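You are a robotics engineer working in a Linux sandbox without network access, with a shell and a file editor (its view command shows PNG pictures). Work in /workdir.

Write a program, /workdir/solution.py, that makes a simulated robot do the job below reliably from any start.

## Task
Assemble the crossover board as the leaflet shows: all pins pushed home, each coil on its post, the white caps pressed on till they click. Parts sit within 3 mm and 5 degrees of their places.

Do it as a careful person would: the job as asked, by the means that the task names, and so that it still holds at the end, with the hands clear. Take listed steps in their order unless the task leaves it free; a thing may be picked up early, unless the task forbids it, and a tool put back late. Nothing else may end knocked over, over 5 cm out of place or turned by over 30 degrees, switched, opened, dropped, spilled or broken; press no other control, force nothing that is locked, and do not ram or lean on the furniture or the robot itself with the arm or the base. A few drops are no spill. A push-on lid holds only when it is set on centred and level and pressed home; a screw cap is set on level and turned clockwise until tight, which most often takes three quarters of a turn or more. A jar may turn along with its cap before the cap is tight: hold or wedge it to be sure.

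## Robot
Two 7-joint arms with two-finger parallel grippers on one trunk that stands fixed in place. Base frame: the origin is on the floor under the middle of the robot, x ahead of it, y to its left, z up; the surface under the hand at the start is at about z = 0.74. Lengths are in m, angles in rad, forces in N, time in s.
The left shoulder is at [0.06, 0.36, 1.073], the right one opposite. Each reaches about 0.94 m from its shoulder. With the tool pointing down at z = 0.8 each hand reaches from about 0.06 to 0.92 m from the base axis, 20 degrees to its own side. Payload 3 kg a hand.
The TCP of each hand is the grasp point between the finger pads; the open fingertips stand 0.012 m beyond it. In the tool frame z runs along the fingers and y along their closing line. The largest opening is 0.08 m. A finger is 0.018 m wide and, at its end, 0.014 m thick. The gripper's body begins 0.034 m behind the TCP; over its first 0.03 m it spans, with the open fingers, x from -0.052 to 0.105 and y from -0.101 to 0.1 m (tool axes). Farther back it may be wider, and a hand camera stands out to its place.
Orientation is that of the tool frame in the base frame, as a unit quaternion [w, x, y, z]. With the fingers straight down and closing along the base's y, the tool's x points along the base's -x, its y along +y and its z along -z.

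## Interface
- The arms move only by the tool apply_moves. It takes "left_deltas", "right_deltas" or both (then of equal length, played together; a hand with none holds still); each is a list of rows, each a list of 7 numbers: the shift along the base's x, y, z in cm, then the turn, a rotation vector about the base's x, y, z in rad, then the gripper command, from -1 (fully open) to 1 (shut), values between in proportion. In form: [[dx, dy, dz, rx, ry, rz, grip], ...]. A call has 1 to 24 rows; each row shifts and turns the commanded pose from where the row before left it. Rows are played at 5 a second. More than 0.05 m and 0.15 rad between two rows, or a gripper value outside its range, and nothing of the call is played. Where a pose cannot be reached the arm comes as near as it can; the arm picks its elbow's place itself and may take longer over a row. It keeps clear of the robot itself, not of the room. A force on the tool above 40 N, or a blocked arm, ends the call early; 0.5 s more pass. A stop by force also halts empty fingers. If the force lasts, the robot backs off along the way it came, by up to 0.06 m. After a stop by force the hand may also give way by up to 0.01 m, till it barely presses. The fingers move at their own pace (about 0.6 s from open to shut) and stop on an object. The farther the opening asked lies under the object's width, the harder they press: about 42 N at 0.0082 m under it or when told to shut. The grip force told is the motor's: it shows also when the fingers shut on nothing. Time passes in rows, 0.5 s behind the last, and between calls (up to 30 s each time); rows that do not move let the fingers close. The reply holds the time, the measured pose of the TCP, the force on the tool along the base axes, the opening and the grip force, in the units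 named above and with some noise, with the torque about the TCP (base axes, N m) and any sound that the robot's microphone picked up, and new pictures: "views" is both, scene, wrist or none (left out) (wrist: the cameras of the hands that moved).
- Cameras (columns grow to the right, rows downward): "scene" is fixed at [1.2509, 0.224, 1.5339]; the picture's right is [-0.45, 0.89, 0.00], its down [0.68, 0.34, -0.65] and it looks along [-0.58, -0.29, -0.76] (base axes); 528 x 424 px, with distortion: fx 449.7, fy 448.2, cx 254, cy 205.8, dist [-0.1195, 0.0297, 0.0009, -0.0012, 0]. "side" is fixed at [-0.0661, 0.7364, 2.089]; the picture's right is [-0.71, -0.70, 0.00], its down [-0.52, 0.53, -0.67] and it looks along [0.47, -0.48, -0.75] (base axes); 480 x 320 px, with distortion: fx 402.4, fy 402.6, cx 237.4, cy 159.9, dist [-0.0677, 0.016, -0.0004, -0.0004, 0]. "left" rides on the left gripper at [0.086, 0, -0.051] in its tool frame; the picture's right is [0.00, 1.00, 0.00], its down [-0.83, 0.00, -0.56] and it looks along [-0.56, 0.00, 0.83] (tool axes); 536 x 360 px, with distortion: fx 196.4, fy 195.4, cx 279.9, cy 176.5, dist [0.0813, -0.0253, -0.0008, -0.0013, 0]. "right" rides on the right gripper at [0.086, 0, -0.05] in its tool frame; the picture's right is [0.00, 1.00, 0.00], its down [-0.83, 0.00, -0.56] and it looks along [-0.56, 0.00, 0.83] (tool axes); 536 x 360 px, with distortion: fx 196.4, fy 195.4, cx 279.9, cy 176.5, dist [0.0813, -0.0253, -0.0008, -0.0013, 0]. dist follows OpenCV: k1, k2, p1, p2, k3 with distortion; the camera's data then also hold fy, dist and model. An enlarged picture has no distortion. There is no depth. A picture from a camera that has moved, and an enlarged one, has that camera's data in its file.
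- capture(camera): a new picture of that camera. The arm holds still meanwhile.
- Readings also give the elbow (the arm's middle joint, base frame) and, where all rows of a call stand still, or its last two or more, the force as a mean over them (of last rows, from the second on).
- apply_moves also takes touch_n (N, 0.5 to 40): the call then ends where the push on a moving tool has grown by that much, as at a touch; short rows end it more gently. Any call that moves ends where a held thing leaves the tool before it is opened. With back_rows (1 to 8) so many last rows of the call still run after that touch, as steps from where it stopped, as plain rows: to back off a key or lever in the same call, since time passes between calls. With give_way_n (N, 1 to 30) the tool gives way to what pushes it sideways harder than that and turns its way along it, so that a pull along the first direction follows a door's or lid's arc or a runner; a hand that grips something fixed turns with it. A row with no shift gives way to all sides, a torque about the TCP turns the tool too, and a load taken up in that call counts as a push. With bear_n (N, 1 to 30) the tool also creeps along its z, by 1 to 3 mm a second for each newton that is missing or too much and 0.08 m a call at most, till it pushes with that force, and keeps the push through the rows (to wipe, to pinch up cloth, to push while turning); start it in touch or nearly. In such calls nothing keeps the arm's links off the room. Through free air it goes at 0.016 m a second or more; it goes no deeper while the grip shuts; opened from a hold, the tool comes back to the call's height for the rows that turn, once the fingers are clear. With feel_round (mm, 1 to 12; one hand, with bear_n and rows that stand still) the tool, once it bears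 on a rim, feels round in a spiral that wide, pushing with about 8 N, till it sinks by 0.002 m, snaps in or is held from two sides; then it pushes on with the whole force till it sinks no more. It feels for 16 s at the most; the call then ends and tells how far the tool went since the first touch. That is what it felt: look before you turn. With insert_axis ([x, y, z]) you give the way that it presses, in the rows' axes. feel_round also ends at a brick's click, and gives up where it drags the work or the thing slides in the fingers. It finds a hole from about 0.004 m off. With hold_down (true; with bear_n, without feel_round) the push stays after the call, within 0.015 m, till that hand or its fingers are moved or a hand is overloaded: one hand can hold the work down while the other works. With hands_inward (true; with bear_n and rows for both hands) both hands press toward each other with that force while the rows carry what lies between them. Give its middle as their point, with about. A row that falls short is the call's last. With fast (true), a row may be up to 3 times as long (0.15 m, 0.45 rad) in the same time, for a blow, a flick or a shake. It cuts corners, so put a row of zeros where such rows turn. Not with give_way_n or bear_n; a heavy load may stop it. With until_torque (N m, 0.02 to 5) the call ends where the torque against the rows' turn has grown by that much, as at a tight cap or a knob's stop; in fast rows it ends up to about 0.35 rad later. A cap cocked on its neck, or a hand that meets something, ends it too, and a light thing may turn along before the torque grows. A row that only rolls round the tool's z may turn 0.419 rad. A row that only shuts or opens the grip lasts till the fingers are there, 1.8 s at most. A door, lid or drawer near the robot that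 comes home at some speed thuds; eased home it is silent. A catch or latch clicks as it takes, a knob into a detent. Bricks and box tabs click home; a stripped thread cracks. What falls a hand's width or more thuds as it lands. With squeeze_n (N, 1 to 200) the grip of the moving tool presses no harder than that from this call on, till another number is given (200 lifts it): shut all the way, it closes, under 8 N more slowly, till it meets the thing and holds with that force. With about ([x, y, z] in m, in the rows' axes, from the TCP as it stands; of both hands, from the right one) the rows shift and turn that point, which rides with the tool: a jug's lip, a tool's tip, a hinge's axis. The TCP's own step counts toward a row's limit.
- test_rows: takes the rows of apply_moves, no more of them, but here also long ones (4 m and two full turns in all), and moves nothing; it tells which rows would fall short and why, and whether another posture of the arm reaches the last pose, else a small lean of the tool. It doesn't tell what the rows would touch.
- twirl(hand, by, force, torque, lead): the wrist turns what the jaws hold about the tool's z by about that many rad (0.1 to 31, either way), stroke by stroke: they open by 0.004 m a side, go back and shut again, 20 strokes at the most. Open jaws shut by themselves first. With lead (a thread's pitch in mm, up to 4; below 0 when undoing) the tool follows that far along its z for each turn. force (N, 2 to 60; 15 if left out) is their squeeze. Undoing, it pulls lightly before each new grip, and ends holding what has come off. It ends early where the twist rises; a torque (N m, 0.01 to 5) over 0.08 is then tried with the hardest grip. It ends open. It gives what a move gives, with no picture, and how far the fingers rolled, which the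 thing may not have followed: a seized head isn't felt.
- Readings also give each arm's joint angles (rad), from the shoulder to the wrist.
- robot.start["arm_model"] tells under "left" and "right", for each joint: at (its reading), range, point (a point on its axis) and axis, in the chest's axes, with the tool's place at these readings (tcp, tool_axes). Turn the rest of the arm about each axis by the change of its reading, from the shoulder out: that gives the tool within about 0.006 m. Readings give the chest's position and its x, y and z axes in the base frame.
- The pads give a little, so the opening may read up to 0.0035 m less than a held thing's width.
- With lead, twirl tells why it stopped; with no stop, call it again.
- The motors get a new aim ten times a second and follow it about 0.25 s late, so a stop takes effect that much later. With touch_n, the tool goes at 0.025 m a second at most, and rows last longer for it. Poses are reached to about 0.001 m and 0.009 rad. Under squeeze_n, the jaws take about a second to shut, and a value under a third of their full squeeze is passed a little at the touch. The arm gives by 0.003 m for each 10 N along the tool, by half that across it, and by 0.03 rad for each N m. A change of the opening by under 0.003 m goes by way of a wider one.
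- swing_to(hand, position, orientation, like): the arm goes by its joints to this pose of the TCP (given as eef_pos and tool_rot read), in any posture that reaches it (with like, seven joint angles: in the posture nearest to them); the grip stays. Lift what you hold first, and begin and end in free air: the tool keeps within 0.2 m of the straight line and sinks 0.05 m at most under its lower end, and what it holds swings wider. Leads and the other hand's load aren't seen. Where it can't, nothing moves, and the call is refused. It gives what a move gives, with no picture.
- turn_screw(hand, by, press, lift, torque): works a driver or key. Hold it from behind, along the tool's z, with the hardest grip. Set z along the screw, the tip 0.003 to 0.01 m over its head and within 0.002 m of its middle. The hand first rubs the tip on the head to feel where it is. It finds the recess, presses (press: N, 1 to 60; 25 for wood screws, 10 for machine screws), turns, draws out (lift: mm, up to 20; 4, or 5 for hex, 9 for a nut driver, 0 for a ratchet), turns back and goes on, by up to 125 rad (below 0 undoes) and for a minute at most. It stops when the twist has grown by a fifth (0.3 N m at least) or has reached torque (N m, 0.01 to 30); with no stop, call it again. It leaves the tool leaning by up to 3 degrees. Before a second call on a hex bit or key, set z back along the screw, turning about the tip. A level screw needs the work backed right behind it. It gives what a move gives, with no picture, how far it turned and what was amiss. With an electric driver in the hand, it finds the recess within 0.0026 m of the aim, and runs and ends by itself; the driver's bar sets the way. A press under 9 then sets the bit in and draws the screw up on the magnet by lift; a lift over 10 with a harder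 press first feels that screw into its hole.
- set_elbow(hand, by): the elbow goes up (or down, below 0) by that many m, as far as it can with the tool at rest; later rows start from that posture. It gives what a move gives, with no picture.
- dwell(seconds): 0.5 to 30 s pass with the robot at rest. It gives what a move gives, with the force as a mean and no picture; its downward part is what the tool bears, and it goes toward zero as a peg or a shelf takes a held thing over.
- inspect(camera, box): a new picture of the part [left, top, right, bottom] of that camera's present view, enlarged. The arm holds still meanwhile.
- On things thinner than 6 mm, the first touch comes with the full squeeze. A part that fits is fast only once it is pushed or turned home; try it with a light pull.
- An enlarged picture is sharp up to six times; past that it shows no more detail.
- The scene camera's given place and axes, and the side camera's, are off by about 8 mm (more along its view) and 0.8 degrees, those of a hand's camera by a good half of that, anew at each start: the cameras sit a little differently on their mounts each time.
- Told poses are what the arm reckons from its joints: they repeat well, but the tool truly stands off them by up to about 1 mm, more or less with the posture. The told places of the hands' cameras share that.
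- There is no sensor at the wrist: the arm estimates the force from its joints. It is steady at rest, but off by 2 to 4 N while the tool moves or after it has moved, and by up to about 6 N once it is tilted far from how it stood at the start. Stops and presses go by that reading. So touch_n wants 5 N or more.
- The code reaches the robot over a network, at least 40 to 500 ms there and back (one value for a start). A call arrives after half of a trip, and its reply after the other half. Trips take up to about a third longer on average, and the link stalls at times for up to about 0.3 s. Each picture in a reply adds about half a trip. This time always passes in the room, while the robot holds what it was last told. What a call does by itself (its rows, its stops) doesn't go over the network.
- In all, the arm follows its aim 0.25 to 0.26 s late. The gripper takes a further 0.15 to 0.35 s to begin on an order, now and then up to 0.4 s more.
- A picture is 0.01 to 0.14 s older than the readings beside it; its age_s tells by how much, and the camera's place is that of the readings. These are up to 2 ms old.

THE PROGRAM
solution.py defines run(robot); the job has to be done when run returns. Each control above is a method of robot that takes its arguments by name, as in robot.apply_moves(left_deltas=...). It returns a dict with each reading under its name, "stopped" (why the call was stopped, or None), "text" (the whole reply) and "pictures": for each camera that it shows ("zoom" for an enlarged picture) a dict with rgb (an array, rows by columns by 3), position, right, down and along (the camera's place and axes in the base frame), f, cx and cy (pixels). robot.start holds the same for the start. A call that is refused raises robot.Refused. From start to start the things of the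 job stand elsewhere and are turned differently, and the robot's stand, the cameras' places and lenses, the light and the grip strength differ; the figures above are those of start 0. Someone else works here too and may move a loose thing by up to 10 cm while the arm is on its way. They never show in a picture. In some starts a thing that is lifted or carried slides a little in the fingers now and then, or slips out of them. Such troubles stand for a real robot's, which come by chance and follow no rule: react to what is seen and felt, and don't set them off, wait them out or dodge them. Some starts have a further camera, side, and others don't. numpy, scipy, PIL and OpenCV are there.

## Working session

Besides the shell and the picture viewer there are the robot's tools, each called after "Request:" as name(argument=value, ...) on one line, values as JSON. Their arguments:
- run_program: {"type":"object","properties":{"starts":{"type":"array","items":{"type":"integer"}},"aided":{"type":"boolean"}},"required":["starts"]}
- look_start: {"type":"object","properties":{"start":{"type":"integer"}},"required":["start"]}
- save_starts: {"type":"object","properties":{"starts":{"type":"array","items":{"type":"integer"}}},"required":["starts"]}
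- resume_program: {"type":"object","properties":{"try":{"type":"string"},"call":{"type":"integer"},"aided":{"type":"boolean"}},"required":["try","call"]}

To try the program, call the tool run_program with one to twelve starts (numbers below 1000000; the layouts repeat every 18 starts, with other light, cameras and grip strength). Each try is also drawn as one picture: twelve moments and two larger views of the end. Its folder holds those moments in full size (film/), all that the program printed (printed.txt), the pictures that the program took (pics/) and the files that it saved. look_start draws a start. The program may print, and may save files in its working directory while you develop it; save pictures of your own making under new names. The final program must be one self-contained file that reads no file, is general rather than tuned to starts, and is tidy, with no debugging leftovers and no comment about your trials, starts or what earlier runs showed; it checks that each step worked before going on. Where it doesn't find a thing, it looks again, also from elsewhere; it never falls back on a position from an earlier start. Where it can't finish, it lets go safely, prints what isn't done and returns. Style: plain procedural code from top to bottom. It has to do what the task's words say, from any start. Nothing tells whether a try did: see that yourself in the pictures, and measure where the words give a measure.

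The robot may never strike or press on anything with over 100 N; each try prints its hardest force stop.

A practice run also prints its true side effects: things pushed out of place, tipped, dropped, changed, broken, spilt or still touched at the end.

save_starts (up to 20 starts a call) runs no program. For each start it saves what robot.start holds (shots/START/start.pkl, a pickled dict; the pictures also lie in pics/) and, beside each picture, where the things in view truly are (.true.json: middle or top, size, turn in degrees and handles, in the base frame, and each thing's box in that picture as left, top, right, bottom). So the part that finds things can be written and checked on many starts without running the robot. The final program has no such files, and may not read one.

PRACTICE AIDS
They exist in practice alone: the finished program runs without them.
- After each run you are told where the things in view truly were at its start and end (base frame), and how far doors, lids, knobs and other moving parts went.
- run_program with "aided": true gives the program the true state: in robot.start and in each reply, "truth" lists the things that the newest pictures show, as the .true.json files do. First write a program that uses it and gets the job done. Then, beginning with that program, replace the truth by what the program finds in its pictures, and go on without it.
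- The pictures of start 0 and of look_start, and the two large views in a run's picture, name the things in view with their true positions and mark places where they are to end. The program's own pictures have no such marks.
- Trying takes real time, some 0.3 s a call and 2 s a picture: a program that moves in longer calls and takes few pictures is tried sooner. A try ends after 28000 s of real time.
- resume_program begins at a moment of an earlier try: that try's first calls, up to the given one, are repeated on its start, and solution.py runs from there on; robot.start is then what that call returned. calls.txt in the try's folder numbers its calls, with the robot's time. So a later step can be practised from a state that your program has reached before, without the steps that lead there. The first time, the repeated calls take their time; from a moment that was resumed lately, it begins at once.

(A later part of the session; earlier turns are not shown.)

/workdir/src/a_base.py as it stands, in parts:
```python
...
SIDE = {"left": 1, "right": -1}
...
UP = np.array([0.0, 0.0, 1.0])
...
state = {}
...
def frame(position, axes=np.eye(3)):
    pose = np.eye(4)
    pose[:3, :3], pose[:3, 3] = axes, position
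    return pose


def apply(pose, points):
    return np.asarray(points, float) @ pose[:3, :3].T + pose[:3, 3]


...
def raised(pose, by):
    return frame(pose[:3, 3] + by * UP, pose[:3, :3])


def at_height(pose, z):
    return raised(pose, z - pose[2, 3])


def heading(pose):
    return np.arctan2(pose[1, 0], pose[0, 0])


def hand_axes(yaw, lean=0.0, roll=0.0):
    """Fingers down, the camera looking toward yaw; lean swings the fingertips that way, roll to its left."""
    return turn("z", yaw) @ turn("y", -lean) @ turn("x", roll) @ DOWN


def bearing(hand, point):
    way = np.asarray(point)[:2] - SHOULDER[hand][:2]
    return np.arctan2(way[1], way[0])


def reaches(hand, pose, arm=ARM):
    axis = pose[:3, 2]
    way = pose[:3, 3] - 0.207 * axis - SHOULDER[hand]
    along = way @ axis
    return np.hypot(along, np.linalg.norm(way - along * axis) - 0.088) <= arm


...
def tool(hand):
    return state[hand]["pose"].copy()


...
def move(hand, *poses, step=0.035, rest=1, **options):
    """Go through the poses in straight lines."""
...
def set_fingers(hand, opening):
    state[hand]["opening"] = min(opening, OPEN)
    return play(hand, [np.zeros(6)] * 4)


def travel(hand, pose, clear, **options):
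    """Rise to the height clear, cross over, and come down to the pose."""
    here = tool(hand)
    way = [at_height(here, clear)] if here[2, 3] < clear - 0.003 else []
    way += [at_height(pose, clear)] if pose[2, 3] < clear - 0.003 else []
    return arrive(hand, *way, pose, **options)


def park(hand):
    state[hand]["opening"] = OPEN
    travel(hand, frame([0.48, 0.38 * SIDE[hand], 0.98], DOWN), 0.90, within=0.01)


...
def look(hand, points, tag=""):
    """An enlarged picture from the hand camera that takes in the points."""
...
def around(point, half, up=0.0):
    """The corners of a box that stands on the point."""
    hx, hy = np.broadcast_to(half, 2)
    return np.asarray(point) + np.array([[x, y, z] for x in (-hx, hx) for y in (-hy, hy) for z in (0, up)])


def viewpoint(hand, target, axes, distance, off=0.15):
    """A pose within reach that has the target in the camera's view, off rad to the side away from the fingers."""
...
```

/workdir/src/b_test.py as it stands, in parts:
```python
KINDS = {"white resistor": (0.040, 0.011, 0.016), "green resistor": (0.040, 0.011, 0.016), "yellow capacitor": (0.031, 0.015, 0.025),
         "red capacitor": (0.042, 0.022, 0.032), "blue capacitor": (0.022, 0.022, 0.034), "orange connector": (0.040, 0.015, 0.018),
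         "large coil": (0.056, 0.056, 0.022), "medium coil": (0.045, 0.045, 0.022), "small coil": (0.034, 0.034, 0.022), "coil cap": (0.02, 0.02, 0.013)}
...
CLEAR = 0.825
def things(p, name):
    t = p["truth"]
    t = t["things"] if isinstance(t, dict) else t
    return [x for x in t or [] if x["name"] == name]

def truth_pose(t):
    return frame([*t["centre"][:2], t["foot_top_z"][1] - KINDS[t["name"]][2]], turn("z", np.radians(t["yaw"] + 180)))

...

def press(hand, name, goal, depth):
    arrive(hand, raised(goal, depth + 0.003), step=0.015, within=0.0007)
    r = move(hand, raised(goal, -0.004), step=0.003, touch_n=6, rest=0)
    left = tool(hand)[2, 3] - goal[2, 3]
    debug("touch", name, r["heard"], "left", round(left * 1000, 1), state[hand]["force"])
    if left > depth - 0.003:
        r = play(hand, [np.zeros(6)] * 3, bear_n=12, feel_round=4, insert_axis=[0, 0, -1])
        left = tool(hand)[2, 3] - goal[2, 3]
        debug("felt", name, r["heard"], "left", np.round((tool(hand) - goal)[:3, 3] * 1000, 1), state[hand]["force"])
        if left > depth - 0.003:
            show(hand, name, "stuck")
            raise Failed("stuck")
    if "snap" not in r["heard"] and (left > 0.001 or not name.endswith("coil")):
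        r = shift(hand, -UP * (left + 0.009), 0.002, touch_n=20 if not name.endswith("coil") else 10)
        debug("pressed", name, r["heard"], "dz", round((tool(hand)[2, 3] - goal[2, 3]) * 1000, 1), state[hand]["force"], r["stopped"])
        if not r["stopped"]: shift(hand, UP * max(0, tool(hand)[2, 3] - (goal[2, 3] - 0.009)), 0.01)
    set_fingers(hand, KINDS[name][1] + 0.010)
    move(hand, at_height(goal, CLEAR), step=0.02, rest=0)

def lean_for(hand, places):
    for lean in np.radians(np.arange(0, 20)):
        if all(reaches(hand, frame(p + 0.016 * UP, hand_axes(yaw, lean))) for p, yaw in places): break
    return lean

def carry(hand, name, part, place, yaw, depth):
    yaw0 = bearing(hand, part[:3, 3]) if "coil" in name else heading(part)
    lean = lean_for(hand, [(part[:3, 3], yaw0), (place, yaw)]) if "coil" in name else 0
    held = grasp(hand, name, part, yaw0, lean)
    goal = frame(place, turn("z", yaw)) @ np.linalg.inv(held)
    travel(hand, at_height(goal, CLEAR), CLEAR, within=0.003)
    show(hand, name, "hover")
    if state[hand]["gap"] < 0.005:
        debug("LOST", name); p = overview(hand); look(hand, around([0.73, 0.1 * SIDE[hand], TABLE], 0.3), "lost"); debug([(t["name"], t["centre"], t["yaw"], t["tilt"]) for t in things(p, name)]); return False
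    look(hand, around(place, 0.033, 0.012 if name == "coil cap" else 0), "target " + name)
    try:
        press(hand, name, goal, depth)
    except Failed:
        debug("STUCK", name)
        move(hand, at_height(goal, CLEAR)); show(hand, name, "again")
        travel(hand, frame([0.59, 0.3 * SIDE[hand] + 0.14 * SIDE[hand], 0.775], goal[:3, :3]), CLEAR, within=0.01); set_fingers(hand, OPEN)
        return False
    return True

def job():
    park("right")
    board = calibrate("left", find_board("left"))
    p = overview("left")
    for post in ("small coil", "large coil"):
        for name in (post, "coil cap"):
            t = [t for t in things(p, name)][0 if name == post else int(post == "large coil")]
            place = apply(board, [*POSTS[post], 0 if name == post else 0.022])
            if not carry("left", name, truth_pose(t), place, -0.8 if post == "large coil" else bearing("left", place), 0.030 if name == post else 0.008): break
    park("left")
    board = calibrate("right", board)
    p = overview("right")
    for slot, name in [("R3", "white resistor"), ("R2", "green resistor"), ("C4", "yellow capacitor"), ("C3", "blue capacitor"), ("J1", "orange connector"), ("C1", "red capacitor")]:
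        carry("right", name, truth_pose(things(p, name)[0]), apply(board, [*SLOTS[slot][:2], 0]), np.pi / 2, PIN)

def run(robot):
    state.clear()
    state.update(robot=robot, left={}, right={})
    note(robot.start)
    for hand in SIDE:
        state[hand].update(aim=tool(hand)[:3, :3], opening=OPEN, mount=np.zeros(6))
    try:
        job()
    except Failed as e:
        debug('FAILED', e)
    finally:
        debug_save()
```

```bash
cd /workdir && python3 - <<'E'
s=open('src/b_test.py').read()
head=s[:s.index('def press(')]
body='''
def lean_for(hand, places):
    for lean in np.radians(np.arange(0, 20)):
        if all(reaches(hand, frame(p + 0.016 * UP, hand_axes(yaw, lean))) for p, yaw in places): break
    return lean

def off(hand, name, tag):
    p = look(hand, apply(tool(hand), around([0, 0, -0.018], (0.03, 0.03), 0.07)), tag + " " + name)
    ts = things(p, name)
    if not ts: return None
    t = min(ts, key=lambda t: np.linalg.norm(t["centre"] - tool(hand)[:3, 3]))
    return np.r_[apply(np.linalg.inv(tool(hand)), t["centre"]) * 1000, t["tilt"]].round()

def trial(hand, t):
    name = t["name"]; part = truth_pose(t)
    yaw = bearing(hand, part[:3, 3]) if "coil" in name else heading(part)
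    lean = lean_for(hand, [(part[:3, 3], yaw)]) if "coil" in name else 0
    g = frame(part[:3, 3] + UP * (0.015 + 0.009 * np.sin(lean)), hand_axes(yaw, lean))
    if not reaches(hand, g): return
    state[hand]["opening"] = KINDS[name][1] + 0.014
    travel(hand, raised(g, 0.045), CLEAR, within=0.003)
    p = look(hand, around(part[:3, 3], 0.11, 0.02), "near " + name)
    ts = things(p, name)
    if not ts: return
    t = min(ts, key=lambda t: np.linalg.norm(t["centre"] - part[:3, 3]))
    d = truth_pose(t)[:3, 3] - part[:3, 3]
    if np.linalg.norm(d) > 0.004:
        print("MOVED", name, d.round(3)); return trial(hand, t)
    move(hand, g, step=0.015)
    set_fingers(hand, 0)
    o = [off(hand, name, "grip")]
    notes = []
    over = frame([0.69, 0.03 * SIDE[hand], CLEAR], hand_axes(np.pi / 2 if hand == "right" else -0.4))
    for tag, way, step in [("lift", [at_height(g, CLEAR)], 0.015), ("hover", [over], 0.035), ("low", [raised(over, -0.02)], 0.005), ("back", [over, at_height(g, CLEAR)], 0.035)]:
        r = move(hand, *way, step=step)
        o.append(off(hand, name, tag))
        if r["stopped"] or r["heard"]: notes.append((tag, r["stopped"], r["heard"]))
        if state[hand]["gap"] < 0.004 or r["stopped"]:
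            here = tool(hand)
            state["robot"].dwell(seconds=1)
            travel(hand, viewpoint(hand, at_height(here, 0.75)[:3, 3], here[:3, :3], 0.2), 0.86, within=0.01)
            p = look(hand, around(at_height(here, 0.75)[:3, 3], 0.13), "lost " + name)
            print("LOST", name, tag, here[:3, 3].round(3), "from", part[:3, 3].round(3), notes, [x.tolist() for x in o if x is not None], things(p, name))
            return
    if any(x is None for x in o): print("unseen", name); o = [x for x in o if x is not None]
    o = np.array(o); o = o - o[0]
    if np.abs(o).max() > 2: print("SLID", name, o[1:].astype(int).tolist(), notes)
    move(hand, raised(g, 0.003 + o[-1][2] / 1000), step=0.02)
    move(hand, raised(g, o[-1][2] / 1000 - 0.001), step=0.003, touch_n=6)
    set_fingers(hand, KINDS[name][1] + 0.012)
    move(hand, at_height(g, CLEAR), rest=0)

def job():
    ts = [t for t in things(state["robot"].start, "x") or (state["robot"].start["truth"]["things"] if isinstance(state["robot"].start["truth"], dict) else state["robot"].start["truth"]) if t["name"] in KINDS]
    park("left")
    for t in sorted([t for t in ts if "coil" not in t["name"]], key=lambda t: t["centre"][0])[:7]: trial("right", t)
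    park("right")
    for t in [t for t in ts if "coil" in t["name"]][1:5]: trial("left", t)

'''
tail=s[s.index('def run(robot)'):]
open('src/b_slip.py','w').write(head+body+tail)
E
cat src/a_base.py src/dbg.py src/b_slip.py > solution.py; python3 -c "import solution"
```

```text
(no output)
```

Request:
run_program(starts=[100,101,102,103,104,105,106,107,108,109,110,111], aided=true)

```text
start 100: the program ran to its end; ended at 230 s after 170 calls; force stops 1, the hardest at 40 N; side effects: none; picture: runs/009_start100/film.png
truly, at the start (base frame, m): large coil middle [0.823, 0.253, 0.751], turned -66.0 degrees; small coil middle [0.785, 0.332, 0.751], turned -119.0 degrees; medium coil middle [0.745, 0.23, 0.751], turned -94.0 degrees; white resistor middle [0.609, -0.237, 0.76], turned -82.0 degrees; green resistor middle [0.669, -0.305, 0.76], turned -82.0 degrees; white resistor middle [0.62, -0.312, 0.76], turned -82.0 degrees; red capacitor middle [0.758, -0.216, 0.768], turned -82.0 degrees; yellow capacitor middle [0.659, -0.23, 0.765], turned -82.0 degrees; blue capacitor middle [0.768, -0.291, 0.769], turned -82.0 degrees; yellow capacitor middle [0.719, -0.298, 0.765], turned -82.0 degrees; orange connector middle [0.708, -0.223, 0.761], turned -82.0 degrees; coil cap middle [0.63, 0.164, 0.746], turned -88.0 degrees; coil cap middle [0.731, 0.296, 0.746], turned -76.0 degrees; coil cap middle [0.668, 0.354, 0.746], turned -55.0 degrees; kitting block middle [0.689, -0.264, 0.748], turned -82.0 degrees; crossover board middle [0.745, -0.005, 0.764], turned -90.0 degrees
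truly, at the end (base frame, m): large coil middle [0.823, 0.253, 0.751], turned -66.0 degrees; small coil middle [0.761, 0.226, 0.756], turned 170.0 degrees; medium coil middle [0.754, 0.288, 0.751], turned -83.0 degrees; white resistor middle [0.609, -0.238, 0.76], turned -82.0 degrees; green resistor middle [0.669, -0.306, 0.76], turned -82.0 degrees; white resistor middle [0.62, -0.313, 0.76], turned -82.0 degrees; red capacitor middle [0.758, -0.217, 0.768], turned -82.0 degrees; yellow capacitor middle [0.659, -0.23, 0.765], turned -82.0 degrees; blue capacitor middle [0.768, -0.291, 0.769], turned -82.0 degrees; yellow capacitor middle [0.719, -0.299, 0.765], turned -82.0 degrees; orange connector middle [0.708, -0.224, 0.761], turned -82.0 degrees; coil cap middle [0.63, 0.164, 0.746], turned -88.0 degrees; coil cap middle [0.723, 0.297, 0.746], turned -76.0 degrees; coil cap middle [0.668, 0.354, 0.746], turned -55.0 degrees; crossover board middle [0.745, -0.005, 0.764], turned -90.0 degrees; kitting block middle [0.689, -0.264, 0.748], turned -82.0 degrees
LOST small coil hover [0.71  0.093 0.824] from [0.785 0.332 0.74 ] [('hover', 'stopped in row 10 (left hand): the held thing left the tool; the commanded pose is now the measured one', '')] [[0.0, 0.0, 4.0, 0.0], [0.0, 0.0, 4.0, 0.0], [2.0, 128.0, 52.0, 0.0]] [{'name': 'small coil', 'centre': [0.748, 0.215, 0.773], 'size': [0.034, 0.034, 0.022], 'yaw': -123.0, 'tilt': 0, 'foot_top_z': [0.762, 0.784]}]
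LOST medium coil lift [0.745 0.229 0.824] from [0.745 0.23  0.74 ] [] [[-1.0, 37.0, 25.0, 0.0], [-5.0, 40.0, 73.0, 0.0]] [{'name': 'medium coil', 'centre': [0.758, 0.267, 0.751], 'size': [0.045, 0.045, 0.022], 'yaw': -84.0, 'tilt': 0, 'foot_top_z': [0.74, 0.762]}]
LOST coil cap lift [0.725 0.302 0.806] from [0.731 0.296 0.74 ] [] [[8.0, 6.0, 28.0, 0.0], [0.0, -6.0, 60.0, 0.0]] [{'name': 'coil cap', 'centre': [0.63, 0.164, 0.746], 'size': [0.02, 0.02, 0.013], 'yaw': -88.0, 'tilt': 0, 'foot_top_z': [0.74, 0.753]}, {'name': 'coil cap', 'centre': [0.723, 0.297, 0.746], 'size': [0.02, 0.02, 0.013], 'yaw': -76.0, 'tilt': 0, 'foot_top_z': [0.74, 0.753]}, {'name': 'coil cap', 'centre': [0.668, 0.354, 0.746], 'size': [0.02, 0.02, 0.013], 'yaw': -55.0, 'tilt': 0, 'foot_top_z': [0.74, 0.753]}]

start 101: the program ran to its end; ended at 235 s after 171 calls; force stops 0; side effects: none; picture: runs/009_start101/film.png
truly, at the start (base frame, m): large coil middle [0.833, 0.2, 0.751], turned -74.0 degrees; small coil middle [0.716, 0.286, 0.751], turned -94.0 degrees; medium coil middle [0.75, 0.212, 0.751], turned -84.0 degrees; white resistor middle [0.695, -0.269, 0.76], turned -78.0 degrees; green resistor middle [0.761, -0.332, 0.76], turned -78.0 degrees; white resistor middle [0.712, -0.343, 0.76], turned -78.0 degrees; red capacitor middle [0.842, -0.237, 0.768], turned -78.0 degrees; yellow capacitor middle [0.744, -0.258, 0.765], turned -78.0 degrees; blue capacitor middle [0.858, -0.311, 0.769], turned -78.0 degrees; yellow capacitor middle [0.809, -0.322, 0.765], turned -78.0 degrees; orange connector middle [0.793, -0.247, 0.761], turned -78.0 degrees; coil cap middle [0.583, 0.081, 0.746], turned -91.0 degrees; coil cap middle [0.677, 0.188, 0.746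], turned -98.0 degrees; coil cap middle [0.76, 0.325, 0.746], turned -94.0 degrees; kitting block middle [0.777, -0.29, 0.748], turned -78.0 degrees; crossover board middle [0.745, -0.005, 0.764], turned -90.0 degrees
truly, at the end (base frame, m): large coil middle [0.833, 0.2, 0.751], turned -74.0 degrees; small coil middle [0.695, 0.074, 0.764], turned -104.0 degrees; medium coil middle [0.751, 0.212, 0.751], turned -84.0 degrees; white resistor middle [0.694, -0.269, 0.76], turned -78.0 degrees; green resistor middle [0.761, -0.332, 0.76], turned -77.0 degrees; white resistor middle [0.712, -0.343, 0.76], turned -78.0 degrees; red capacitor middle [0.842, -0.237, 0.768], turned -78.0 degrees; yellow capacitor middle [0.744, -0.258, 0.765], turned -78.0 degrees; blue capacitor middle [0.858, -0.311, 0.769], turned -78.0 degrees; yellow capacitor middle [0.809, -0.321, 0.765], turned -78.0 degrees; orange connector middle [0.793, -0.248, 0.761], turned -78.0 degrees; coil cap middle [0.582, 0.081, 0.746], turned -91.0 degrees; coil cap middle [0.679, 0.192, 0.746], turned -98.0 degrees; coil cap middle [0.76, 0.325, 0.746], turned -94.0 degrees; crossover board middle [0.745, -0.005, 0.764], turned -90.0 degrees; kitting block middle [0.776, -0.29, 0.748], turned -78.0 degrees
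SLID white resistor [[0, 0, 1, -1], [1, 0, 1, 0], [0, 1, 1, -1], [0, 0, 3, -2]] []
LOST small coil back [0.709 0.21  0.826] from [0.716 0.286 0.74 ] [('back', 'stopped in row 8 (left hand): the held thing left the tool; the commanded pose is now the measured one', '')] [[-0.0, 1.0, 5.0, 0.0], [-1.0, 0.0, 5.0, 0.0], [-1.0, 0.0, 5.0, 0.0], [-1.0, 0.0, 4.0, 0.0], [-13.0, -136.0, 61.0, 0.0]] [{'name': 'small coil', 'centre': [0.695, 0.074, 0.764], 'size': [0.034, 0.034, 0.022], 'yaw': -104.0, 'tilt': 0, 'foot_top_z': [0.753, 0.775]}]

start 102: the program ran to its end; ended at 238 s after 189 calls; force stops 0; side effects: none; picture: runs/009_start102/film.png
truly, at the start (base frame, m): large coil middle [0.814, 0.265, 0.751], turned -125.0 degrees; small coil middle [0.689, 0.337, 0.751], turned -79.0 degrees; medium coil middle [0.709, 0.225, 0.751], turned -90.0 degrees; white resistor middle [0.654, -0.236, 0.76], turned -90.0 degrees; green resistor middle [0.704, -0.312, 0.76], turned -90.0 degrees; white resistor middle [0.654, -0.312, 0.76], turned -90.0 degrees; red capacitor middle [0.804, -0.236, 0.768], turned -90.0 degrees; yellow capacitor middle [0.704, -0.236, 0.765], turned -90.0 degrees; blue capacitor middle [0.804, -0.312, 0.769], turned -90.0 degrees; yellow capacitor middle [0.754, -0.312, 0.765], turned -90.0 degrees; orange connector middle [0.754, -0.236, 0.761], turned -90.0 degrees; coil cap middle [0.594, 0.104, 0.746], turned -86.0 degrees; coil cap middle [0.648, 0.26, 0.746], turned -92.0 degrees; coil cap middle [0.648, 0.187, 0.746], turned -118.0 degrees; kitting block middle [0.729, -0.274, 0.748], turned -90.0 degrees; crossover board middle [0.745, -0.005, 0.764], turned -90.0 degrees
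truly, at the end (base frame, m): large coil middle [0.814, 0.265, 0.751], turned -125.0 degrees; small coil middle [0.69, 0.337, 0.751], turned -78.0 degrees; medium coil middle [0.708, 0.224, 0.751], turned -90.0 degrees; white resistor middle [0.654, -0.236, 0.76], turned -90.0 degrees; green resistor middle [0.704, -0.313, 0.76], turned -90.0 degrees; white resistor middle [0.653, -0.312, 0.76], turned -90.0 degrees; red capacitor middle [0.804, -0.236, 0.768], turned -90.0 degrees; yellow capacitor middle [0.704, -0.236, 0.765], turned -90.0 degrees; blue capacitor middle [0.804, -0.312, 0.769], turned -90.0 degrees; yellow capacitor middle [0.754, -0.313, 0.765], turned -90.0 degrees; orange connector middle [0.754, -0.236, 0.761], turned -90.0 degrees; coil cap middle [0.595, 0.104, 0.746], turned -86.0 degrees; coil cap middle [0.648, 0.26, 0.746], turned -92.0 degrees; coil cap middle [0.648, 0.187, 0.746], turned -118.0 degrees; crossover board middle [0.745, -0.005, 0.764], turned -90.0 degrees; kitting block middle [0.729, -0.274, 0.748], turned -90.0 degrees

start 103: the program ran to its end; ended at 221 s after 182 calls; force stops 0; side effects: none; picture: runs/009_start103/film.png
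truly, at the start (base frame, m): large coil middle [0.823, 0.251, 0.751], turned -89.0 degrees; small coil middle [0.741, 0.328, 0.751], turned -63.0 degrees; medium coil middle [0.613, 0.147, 0.751], turned -124.0 degrees; white resistor middle [0.699, -0.275, 0.76], turned -91.0 degrees; green resistor middle [0.748, -0.352, 0.76], turned -91.0 degrees; white resistor middle [0.698, -0.351, 0.76], turned -91.0 degrees; red capacitor middle [0.849, -0.277, 0.768], turned -91.0 degrees; yellow capacitor middle [0.749, -0.276, 0.765], turned -91.0 degrees; blue capacitor middle [0.848, -0.353, 0.769], turned -91.0 degrees; yellow capacitor middle [0.798, -0.352, 0.765], turned -91.0 degrees; orange connector middle [0.799, -0.276, 0.761], turned -91.0 degrees; coil cap middle [0.682, 0.177, 0.746], turned -69.0 degrees; coil cap middle [0.72, 0.23, 0.746], turned -95.0 degrees; coil cap middle [0.668, 0.247, 0.746], turned -85.0 degrees; kitting block middle [0.773, -0.314, 0.748], turned -91.0 degrees; crossover board middle [0.745, -0.005, 0.764], turned -90.0 degrees
truly, at the end (base frame, m): large coil middle [0.823, 0.251, 0.751], turned -89.0 degrees; small coil middle [0.742, 0.329, 0.751], turned -63.0 degrees; medium coil middle [0.614, 0.146, 0.751], turned -124.0 degrees; white resistor middle [0.699, -0.275, 0.76], turned -91.0 degrees; green resistor middle [0.749, -0.351, 0.76], turned -91.0 degrees; white resistor middle [0.698, -0.351, 0.76], turned -91.0 degrees; red capacitor middle [0.849, -0.277, 0.768], turned -91.0 degrees; yellow capacitor middle [0.749, -0.277, 0.765], turned -90.0 degrees; blue capacitor middle [0.848, -0.354, 0.769], turned -91.0 degrees; yellow capacitor middle [0.799, -0.352, 0.765], turned -91.0 degrees; orange connector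 middle [0.799, -0.276, 0.761], turned -91.0 degrees; coil cap middle [0.682, 0.178, 0.746], turned -69.0 degrees; coil cap middle [0.72, 0.231, 0.746], turned -85.0 degrees; coil cap middle [0.668, 0.247, 0.746], turned -85.0 degrees; crossover board middle [0.745, -0.005, 0.764], turned -90.0 degrees; leaflet middle [1.044, 0.056, 0.873], turned -74.0 degrees
LOST yellow capacitor lift [ 0.749 -0.275  0.825] from [ 0.749 -0.276  0.756] [('lift', 'stopped in row 5 (right hand): the held thing left the tool; the commanded pose is now the measured one', '')] [[-1.0, 0.0, 6.0, 0.0], [2.0, 0.0, 60.0, 0.0]] [{'name': 'yellow capacitor', 'centre': [0.749, -0.277, 0.765], 'size': [0.031, 0.015, 0.032], 'yaw': -90.0, 'tilt': 0, 'foot_top_z': [0.749, 0.781]}, {'name': 'yellow capacitor', 'centre': [0.798, -0.352, 0.765], 'size': [0.031, 0.015, 0.032], 'yaw': -91.0, 'tilt': 0, 'foot_top_z': [0.749, 0.781]}]

start 104: the program ran to its end; ended at 268 s after 189 calls; force stops 0; side effects: none; picture: runs/009_start104/film.png
truly, at the start (base frame, m): large coil middle [0.838, 0.214, 0.751], turned -82.0 degrees; small coil middle [0.723, 0.283, 0.751], turned -81.0 degrees; medium coil middle [0.595, 0.135, 0.751], turned -91.0 degrees; white resistor middle [0.717, -0.213, 0.76], turned -112.0 degrees; green resistor middle [0.734, -0.302, 0.76], turned -112.0 degrees; white resistor middle [0.688, -0.283, 0.76], turned -112.0 degrees; red capacitor middle [0.856, -0.27, 0.768], turned -112.0 degrees; yellow capacitor middle [0.763, -0.232, 0.765], turned -112.0 degrees; blue capacitor middle [0.827, -0.34, 0.769], turned -112.0 degrees; yellow capacitor middle [0.781, -0.321, 0.765], turned -112.0 degrees; orange connector middle [0.809, -0.251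, 0.761], turned -112.0 degrees; coil cap middle [0.626, 0.188, 0.746], turned -70.0 degrees; coil cap middle [0.609, 0.276, 0.746], turned -68.0 degrees; coil cap middle [0.671, 0.373, 0.746], turned -109.0 degrees; kitting block middle [0.772, -0.276, 0.748], turned -112.0 degrees; crossover board middle [0.745, -0.005, 0.764], turned -90.0 degrees
truly, at the end (base frame, m): large coil middle [0.838, 0.214, 0.751], turned -82.0 degrees; small coil middle [0.723, 0.281, 0.751], turned -81.0 degrees; medium coil middle [0.595, 0.134, 0.751], turned -91.0 degrees; white resistor middle [0.718, -0.212, 0.76], turned -112.0 degrees; green resistor middle [0.734, -0.303, 0.76], turned -112.0 degrees; white resistor middle [0.687, -0.282, 0.76], turned -112.0 degrees; red capacitor middle [0.856, -0.27, 0.768], turned -112.0 degrees; yellow capacitor middle [0.763, -0.232, 0.765], turned -112.0 degrees; blue capacitor middle [0.827, -0.339, 0.769], turned -112.0 degrees; yellow capacitor middle [0.781, -0.321, 0.765], turned -112.0 degrees; orange connector middle [0.809, -0.251, 0.761], turned -112.0 degrees; coil cap middle [0.625, 0.187, 0.746], turned -70.0 degrees; coil cap middle [0.608, 0.275, 0.746], turned -68.0 degrees; coil cap middle [0.671, 0.373, 0.746], turned -109.0 degrees; crossover board middle [0.745, -0.005, 0.764], turned -90.0 degrees; kitting block middle [0.772, -0.276, 0.748], turned -112.0 degrees

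start 105: the program ran to its end; ended at 292 s after 189 calls; force stops 0; side effects: none; picture: runs/009_start105/film.png
truly, at the start (base frame, m): large coil middle [0.853, 0.207, 0.751], turned -120.0 degrees; small coil middle [0.781, 0.349, 0.751], turned -56.0 degrees; medium coil middle [0.589, 0.084, 0.751], turned -64.0 degrees; white resistor middle [0.653, -0.265, 0.76], turned -98.0 degrees; green resistor middle [0.693, -0.347, 0.76], turned -98.0 degrees; white resistor middle [0.643, -0.34, 0.76], turned -98.0 degrees; red capacitor middle [0.802, -0.285, 0.768], turned -98.0 degrees; yellow capacitor middle [0.703, -0.272, 0.765], turned -98.0 degrees; blue capacitor middle [0.792, -0.36, 0.769], turned -98.0 degrees; yellow capacitor middle [0.742, -0.354, 0.765], turned -98.0 degrees; orange connector middle [0.752, -0.278, 0.761], turned -98.0 degrees; coil cap middle [0.684, 0.247, 0.746], turned -97.0 degrees; coil cap middle [0.594, 0.266, 0.746], turned -56.0 degrees; coil cap middle [0.753, 0.291, 0.746], turned -58.0 degrees; crossover board middle [0.745, -0.005, 0.764], turned -90.0 degrees; kitting block middle [0.722, -0.313, 0.748], turned -98.0 degrees
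truly, at the end (base frame, m): large coil middle [0.853, 0.207, 0.751], turned -120.0 degrees; small coil middle [0.781, 0.349, 0.751], turned -56.0 degrees; medium coil middle [0.589, 0.083, 0.751], turned -65.0 degrees; white resistor middle [0.653, -0.265, 0.76], turned -98.0 degrees; green resistor middle [0.692, -0.348, 0.76], turned -98.0 degrees; white resistor middle [0.643, -0.34, 0.76], turned -98.0 degrees; red capacitor middle [0.802, -0.285, 0.768], turned -98.0 degrees; yellow capacitor middle [0.703, -0.271, 0.765], turned -98.0 degrees; blue capacitor middle [0.792, -0.36, 0.769], turned -98.0 degrees; yellow capacitor middle [0.742, -0.353, 0.765], turned -98.0 degrees; orange connector middle [0.752, -0.278, 0.761], turned -98.0 degrees; coil cap middle [0.684, 0.246, 0.746], turned -84.0 degrees; coil cap middle [0.593, 0.266, 0.746], turned -55.0 degrees; coil cap middle [0.753, 0.291, 0.746], turned -58.0 degrees; crossover board middle [0.745, -0.005, 0.764], turned -90.0 degrees; kitting block middle [0.722, -0.313, 0.748], turned -98.0 degrees

start 106: the program ran to its end; ended at 245 s after 187 calls; force stops 0; side effects: none; picture: runs/009_start106/film.png
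truly, at the start (base frame, m): large coil middle [0.859, 0.2, 0.751], turned -94.0 degrees; small coil middle [0.723, 0.343, 0.751], turned -62.0 degrees; medium coil middle [0.713, 0.193, 0.751], turned -91.0 degrees; white resistor middle [0.648, -0.264, 0.76], turned -95.0 degrees; green resistor middle [0.691, -0.344, 0.76], turned -95.0 degrees; white resistor middle [0.641, -0.339, 0.76], turned -95.0 degrees; red capacitor middle [0.797, -0.277, 0.768], turned -95.0 degrees; yellow capacitor middle [0.698, -0.268, 0.765], turned -95.0 degrees; blue capacitor middle [0.791, -0.352, 0.769], turned -95.0 degrees; yellow capacitor middle [0.741, -0.348, 0.765], turned -95.0 degrees; orange connector middle [0.748, -0.272, 0.761], turned -95.0 degrees; coil cap middle [0.56, 0.212, 0.746], turned -121.0 degrees; coil cap middle [0.607, 0.258, 0.746], turned -85.0 degrees; coil cap middle [0.619, 0.302, 0.746], turned -129.0 degrees; crossover board middle [0.745, -0.005, 0.764], turned -90.0 degrees; kitting block middle [0.719, -0.308, 0.748], turned -95.0 degrees
truly, at the end (base frame, m): large coil middle [0.859, 0.2, 0.751], turned -94.0 degrees; small coil middle [0.699, 0.092, 0.764], turned -80.0 degrees; medium coil middle [0.713, 0.193, 0.751], turned -90.0 degrees; white resistor middle [0.648, -0.263, 0.76], turned -95.0 degrees; green resistor middle [0.691, -0.343, 0.76], turned -95.0 degrees; white resistor middle [0.641, -0.339, 0.76], turned -95.0 degrees; red capacitor middle [0.797, -0.277, 0.768], turned -95.0 degrees; yellow capacitor middle [0.698, -0.268, 0.765], turned -95.0 degrees; blue capacitor middle [0.774, -0.189, 0.751], turned -102.0 degrees; yellow capacitor middle [0.741, -0.348, 0.765], turned -95.0 degrees; orange connector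 middle [0.747, -0.272, 0.761], turned -95.0 degrees; coil cap middle [0.56, 0.212, 0.746], turned -121.0 degrees; coil cap middle [0.606, 0.258, 0.746], turned -85.0 degrees; coil cap middle [0.619, 0.302, 0.746], turned -129.0 degrees; crossover board middle [0.745, -0.005, 0.764], turned -90.0 degrees; kitting block middle [0.719, -0.308, 0.748], turned -95.0 degrees
SLID white resistor [[1, 0, 1, 0], [0, 1, 3, 0], [0, 1, 3, 0], [0, 0, 6, 1]] []
LOST blue capacitor back [ 0.744 -0.204  0.824] from [ 0.791 -0.352  0.756] [('back', 'stopped in row 8 (right hand): the held thing left the tool; the commanded pose is now the measured one', '')] [[2.0, 0.0, 1.0, 0.0], [1.0, -0.0, 1.0, 0.0], [2.0, 1.0, 1.0, 0.0], [2.0, 0.0, 32.0, 0.0], [-16.0, -29.0, 73.0, 90.0]] [{'name': 'blue capacitor', 'centre': [0.774, -0.189, 0.751], 'size': [0.022, 0.022, 0.041], 'yaw': -102.0, 'tilt': 90, 'foot_top_z': [0.739, 0.763]}]
LOST small coil back [0.714 0.244 0.824] from [0.723 0.343 0.74 ] [('back', 'stopped in row 9 (left hand): the held thing left the tool; the commanded pose is now the measured one', '')] [[-1.0, -0.0, 4.0, 0.0], [-1.0, -1.0, 5.0, 0.0], [-0.0, -0.0, 5.0, 0.0], [-1.0, -1.0, 5.0, 0.0], [-8.0, -153.0, 61.0, 0.0]] [{'name': 'small coil', 'centre': [0.699, 0.092, 0.764], 'size': [0.034, 0.034, 0.022], 'yaw': -80.0, 'tilt': 0, 'foot_top_z': [0.753, 0.775]}]

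start 107: the program ran to its end; ended at 240 s after 189 calls; force stops 0; side effects: none; picture: runs/009_start107/film.png
truly, at the start (base frame, m): large coil middle [0.869, 0.187, 0.751], turned -84.0 degrees; small coil middle [0.734, 0.35, 0.751], turned -96.0 degrees; medium coil middle [0.776, 0.206, 0.751], turned -84.0 degrees; white resistor middle [0.605, -0.313, 0.76], turned -66.0 degrees; green resistor middle [0.681, -0.363, 0.76], turned -66.0 degrees; white resistor middle [0.636, -0.383, 0.76], turned -66.0 degrees; red capacitor middle [0.743, -0.253, 0.768], turned -66.0 degrees; yellow capacitor middle [0.651, -0.293, 0.765], turned -66.0 degrees; blue capacitor middle [0.773, -0.323, 0.769], turned -66.0 degrees; yellow capacitor middle [0.727, -0.343, 0.765], turned -66.0 degrees; orange connector middle [0.697, -0.273, 0.761], turned -66.0 degrees; coil cap middle [0.706, 0.222, 0.746], turned -94.0 degrees; coil cap middle [0.559, 0.264, 0.746], turned -71.0 degrees; coil cap middle [0.551, 0.326, 0.746], turned -90.0 degrees; kitting block middle [0.689, -0.318, 0.748], turned -66.0 degrees; crossover board middle [0.745, -0.005, 0.764], turned -90.0 degrees
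truly, at the end (base frame, m): large coil middle [0.869, 0.187, 0.751], turned -84.0 degrees; small coil middle [0.734, 0.35, 0.751], turned -96.0 degrees; medium coil middle [0.777, 0.206, 0.751], turned -84.0 degrees; white resistor middle [0.605, -0.313, 0.76], turned -66.0 degrees; green resistor middle [0.681, -0.363, 0.76], turned -66.0 degrees; white resistor middle [0.636, -0.383, 0.76], turned -66.0 degrees; red capacitor middle [0.742, -0.253, 0.768], turned -66.0 degrees; yellow capacitor middle [0.651, -0.293, 0.765], turned -66.0 degrees; blue capacitor middle [0.773, -0.323, 0.769], turned -66.0 degrees; yellow capacitor middle [0.727, -0.343, 0.765], turned -66.0 degrees; orange connector middle [0.697, -0.273, 0.761], turned -66.0 degrees; coil cap middle [0.706, 0.223, 0.746], turned -94.0 degrees; coil cap middle [0.559, 0.262, 0.746], turned -71.0 degrees; coil cap middle [0.551, 0.326, 0.746], turned -90.0 degrees; kitting block middle [0.689, -0.318, 0.748], turned -66.0 degrees; crossover board middle [0.745, -0.005, 0.764], turned -90.0 degrees

start 108: the program ran to its end; ended at 236 s after 171 calls; force stops 0; side effects: none; picture: runs/009_start108/film.png
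truly, at the start (base frame, m): large coil middle [0.831, 0.256, 0.751], turned -77.0 degrees; small coil middle [0.746, 0.33, 0.751], turned -83.0 degrees; medium coil middle [0.741, 0.218, 0.751], turned -68.0 degrees; white resistor middle [0.721, -0.272, 0.76], turned -92.0 degrees; green resistor middle [0.768, -0.35, 0.76], turned -92.0 degrees; white resistor middle [0.718, -0.348, 0.76], turned -92.0 degrees; red capacitor middle [0.871, -0.278, 0.768], turned -92.0 degrees; yellow capacitor middle [0.771, -0.274, 0.765], turned -92.0 degrees; blue capacitor middle [0.868, -0.354, 0.769], turned -92.0 degrees; yellow capacitor middle [0.818, -0.352, 0.765], turned -92.0 degrees; orange connector middle [0.821, -0.276, 0.761], turned -92.0 degrees; coil cap middle [0.587, 0.205, 0.746], turned -94.0 degrees; coil cap middle [0.632, 0.242, 0.746], turned -91.0 degrees; coil cap middle [0.623, 0.294, 0.746], turned -69.0 degrees; crossover board middle [0.745, -0.005, 0.764], turned -90.0 degrees; kitting block middle [0.795, -0.313, 0.748], turned -92.0 degrees
truly, at the end (base frame, m): large coil middle [0.831, 0.256, 0.751], turned -77.0 degrees; small coil middle [0.746, 0.33, 0.751], turned -82.0 degrees; medium coil middle [0.727, 0.171, 0.751], turned -71.0 degrees; white resistor middle [0.721, -0.272, 0.76], turned -92.0 degrees; green resistor middle [0.768, -0.35, 0.76], turned -92.0 degrees; white resistor middle [0.718, -0.348, 0.76], turned -92.0 degrees; red capacitor middle [0.871, -0.278, 0.768], turned -92.0 degrees; yellow capacitor middle [0.771, -0.274, 0.765], turned -92.0 degrees; blue capacitor middle [0.868, -0.354, 0.769], turned -92.0 degrees; yellow capacitor middle [0.818, -0.352, 0.765], turned -92.0 degrees; orange connector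 middle [0.821, -0.276, 0.761], turned -92.0 degrees; coil cap middle [0.586, 0.205, 0.746], turned -94.0 degrees; coil cap middle [0.632, 0.242, 0.746], turned -91.0 degrees; coil cap middle [0.623, 0.294, 0.746], turned -69.0 degrees; crossover board middle [0.745, -0.005, 0.764], turned -90.0 degrees; kitting block middle [0.794, -0.313, 0.748], turned -92.0 degrees
SLID white resistor [[0, 0, 0, 0], [1, 0, 0, 0], [0, 1, 0, 0], [0, 0, 3, 0]] []
SLID orange connector [[0, 0, 0, 0], [0, 0, 0, 0], [0, 0, 1, 0], [-1, 0, 3, 0]] []
LOST medium coil back [0.741 0.218 0.825] from [0.741 0.218 0.74 ] [('back', 'stopped in row 8 (left hand): the held thing left the tool; the commanded pose is now the measured one', '')] [[-0.0, 0.0, 4.0, 0.0], [-0.0, 1.0, 4.0, 0.0], [0.0, 0.0, 4.0, 0.0], [-0.0, -0.0, 4.0, 0.0], [4.0, -49.0, 74.0, 0.0]] [{'name': 'medium coil', 'centre': [0.727, 0.171, 0.751], 'size': [0.045, 0.045, 0.022], 'yaw': -71.0, 'tilt': 0, 'foot_top_z': [0.74, 0.762]}]

start 109: the program ran to its end; ended at 231 s after 191 calls; force stops 0; side effects: none; picture: runs/009_start109/film.png
truly, at the start (base frame, m): large coil middle [0.88, 0.195, 0.751], turned -99.0 degrees; small coil middle [0.837, 0.28, 0.751], turned -68.0 degrees; medium coil middle [0.744, 0.221, 0.751], turned -120.0 degrees; white resistor middle [0.644, -0.275, 0.76], turned -82.0 degrees; green resistor middle [0.705, -0.343, 0.76], turned -82.0 degrees; white resistor middle [0.655, -0.35, 0.76], turned -82.0 degrees; red capacitor middle [0.793, -0.253, 0.768], turned -82.0 degrees; yellow capacitor middle [0.694, -0.268, 0.765], turned -82.0 degrees; blue capacitor middle [0.804, -0.329, 0.769], turned -82.0 degrees; yellow capacitor middle [0.754, -0.336, 0.765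], turned -82.0 degrees; orange connector middle [0.743, -0.261, 0.761], turned -82.0 degrees; coil cap middle [0.599, 0.123, 0.746], turned -68.0 degrees; coil cap middle [0.751, 0.327, 0.746], turned -71.0 degrees; coil cap middle [0.596, 0.212, 0.746], turned -88.0 degrees; kitting block middle [0.724, -0.302, 0.748], turned -82.0 degrees
truly, at the end (base frame, m): large coil middle [0.88, 0.195, 0.751], turned -99.0 degrees; small coil middle [0.838, 0.28, 0.751], turned -69.0 degrees; medium coil middle [0.744, 0.222, 0.751], turned -119.0 degrees; white resistor middle [0.644, -0.275, 0.76], turned -82.0 degrees; green resistor middle [0.705, -0.344, 0.76], turned -82.0 degrees; white resistor middle [0.656, -0.351, 0.76], turned -82.0 degrees; red capacitor middle [0.793, -0.253, 0.768], turned -82.0 degrees; yellow capacitor middle [0.694, -0.267, 0.765], turned -82.0 degrees; blue capacitor middle [0.804, -0.329, 0.769], turned -82.0 degrees; yellow capacitor middle [0.754, -0.336, 0.765], turned -82.0 degrees; orange connector middle [0.744, -0.26, 0.761], turned -82.0 degrees; coil cap middle [0.636, 0.162, 0.746], turned -59.0 degrees; coil cap middle [0.751, 0.328, 0.746], turned -71.0 degrees; coil cap middle [0.596, 0.212, 0.746], turned -88.0 degrees; insulating tape middle [1.04, 0.465, 0.749], turned -90.0 degrees; crossover board middle [0.745, -0.005, 0.764], turned -90.0 degrees
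MOVED coil cap [0.036 0.039 0.   ]

start 110: the program ran to its end; ended at 240 s after 189 calls; force stops 0; side effects: none; picture: runs/009_start110/film.png
truly, at the start (base frame, m): large coil middle [0.837, 0.192, 0.751], turned -92.0 degrees; small coil middle [0.789, 0.291, 0.751], turned -83.0 degrees; medium coil middle [0.716, 0.201, 0.751], turned -81.0 degrees; white resistor middle [0.617, -0.242, 0.76], turned -112.0 degrees; green resistor middle [0.635, -0.332, 0.76], turned -112.0 degrees; white resistor middle [0.588, -0.313, 0.76], turned -112.0 degrees; red capacitor middle [0.756, -0.299, 0.768], turned -112.0 degrees; yellow capacitor middle [0.663, -0.261, 0.765], turned -112.0 degrees; blue capacitor middle [0.727, -0.369, 0.769], turned -112.0 degrees; yellow capacitor middle [0.681, -0.35, 0.765], turned -112.0 degrees; orange connector middle [0.709, -0.28, 0.761], turned -112.0 degrees; coil cap middle [0.557, 0.204, 0.746], turned -98.0 degrees; coil cap middle [0.61, 0.228, 0.746], turned -111.0 degrees; coil cap middle [0.658, 0.216, 0.746], turned -124.0 degrees; kitting block middle [0.672, -0.306, 0.748], turned -112.0 degrees; crossover board middle [0.745, -0.005, 0.764], turned -90.0 degrees
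truly, at the end (base frame, m): large coil middle [0.837, 0.192, 0.751], turned -92.0 degrees; small coil middle [0.789, 0.292, 0.751], turned -82.0 degrees; medium coil middle [0.716, 0.201, 0.751], turned -82.0 degrees; white resistor middle [0.616, -0.241, 0.76], turned -111.0 degrees; green resistor middle [0.634, -0.33, 0.76], turned -111.0 degrees; white resistor middle [0.586, -0.312, 0.76], turned -112.0 degrees; red capacitor middle [0.755, -0.298, 0.768], turned -112.0 degrees; yellow capacitor middle [0.662, -0.261, 0.765], turned -112.0 degrees; blue capacitor middle [0.727, -0.368, 0.769], turned -112.0 degrees; yellow capacitor middle [0.68, -0.349, 0.765], turned -111.0 degrees; orange connector middle [0.708, -0.279, 0.761], turned -111.0 degrees; coil cap middle [0.557, 0.204, 0.746], turned -98.0 degrees; coil cap middle [0.61, 0.226, 0.746], turned -120.0 degrees; coil cap middle [0.658, 0.216, 0.746], turned -124.0 degrees; crossover board middle [0.745, -0.005, 0.764], turned -90.0 degrees; kitting block middle [0.671, -0.305, 0.748], turned -112.0 degrees
SLID white resistor [[1, -1, 4, -1], [1, 0, 3, -1], [0, 0, 4, -1], [0, 0, 4, -1]] []
SLID orange connector [[0, 1, 1, 0], [0, 1, 4, -1], [0, 1, 3, -1], [-1, 1, 4, -1]] []

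start 111: the program ran to its end; ended at 293 s after 189 calls; force stops 0; side effects: none; picture: runs/009_start111/film.png
truly, at the start (base frame, m): large coil middle [0.812, 0.211, 0.751], turned -79.0 degrees; small coil middle [0.707, 0.193, 0.751], turned -54.0 degrees; medium coil middle [0.602, 0.15, 0.751], turned -108.0 degrees; white resistor middle [0.652, -0.218, 0.76], turned -127.0 degrees; green resistor middle [0.646, -0.309, 0.76], turned -127.0 degrees; white resistor middle [0.606, -0.279, 0.76], turned -127.0 degrees; red capacitor middle [0.771, -0.309, 0.768], turned -127.0 degrees; yellow capacitor middle [0.692, -0.248, 0.765], turned -127.0 degrees; blue capacitor middle [0.726, -0.369, 0.769], turned -127.0 degrees; yellow capacitor middle [0.686, -0.339, 0.765], turned -127.0 degrees; orange connector middle [0.731, -0.279, 0.761], turned -127.0 degrees; coil cap middle [0.724, 0.247, 0.746], turned -61.0 degrees; coil cap middle [0.582, 0.25, 0.746], turned -109.0 degrees; coil cap middle [0.634, 0.274, 0.746], turned -83.0 degrees; kitting block middle [0.689, -0.294, 0.748], turned -127.0 degrees; crossover board middle [0.745, -0.005, 0.764], turned -90.0 degrees
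truly, at the end (base frame, m): large coil middle [0.812, 0.211, 0.751], turned -79.0 degrees; small coil middle [0.707, 0.193, 0.751], turned -54.0 degrees; medium coil middle [0.602, 0.149, 0.751], turned -108.0 degrees; white resistor middle [0.651, -0.219, 0.76], turned -127.0 degrees; green resistor middle [0.646, -0.309, 0.76], turned -127.0 degrees; white resistor middle [0.606, -0.279, 0.76], turned -127.0 degrees; red capacitor middle [0.771, -0.309, 0.768], turned -127.0 degrees; yellow capacitor middle [0.692, -0.248, 0.765], turned -127.0 degrees; blue capacitor middle [0.726, -0.369, 0.769], turned -127.0 degrees; yellow capacitor middle [0.686, -0.339, 0.765], turned -127.0 degrees; orange connector middle [0.732, -0.279, 0.761], turned -127.0 degrees; coil cap middle [0.725, 0.246, 0.746], turned -60.0 degrees; coil cap middle [0.583, 0.249, 0.746], turned -113.0 degrees; coil cap middle [0.634, 0.274, 0.746], turned -83.0 degrees; crossover board middle [0.745, -0.005, 0.764], turned -90.0 degrees; kitting block middle [0.689, -0.294, 0.748], turned -127.0 degrees
SLID green resistor [[0, 1, 1, 0], [0, 1, 4, 1], [1, 0, 5, 1], [0, 0, 4, 0]] []
```

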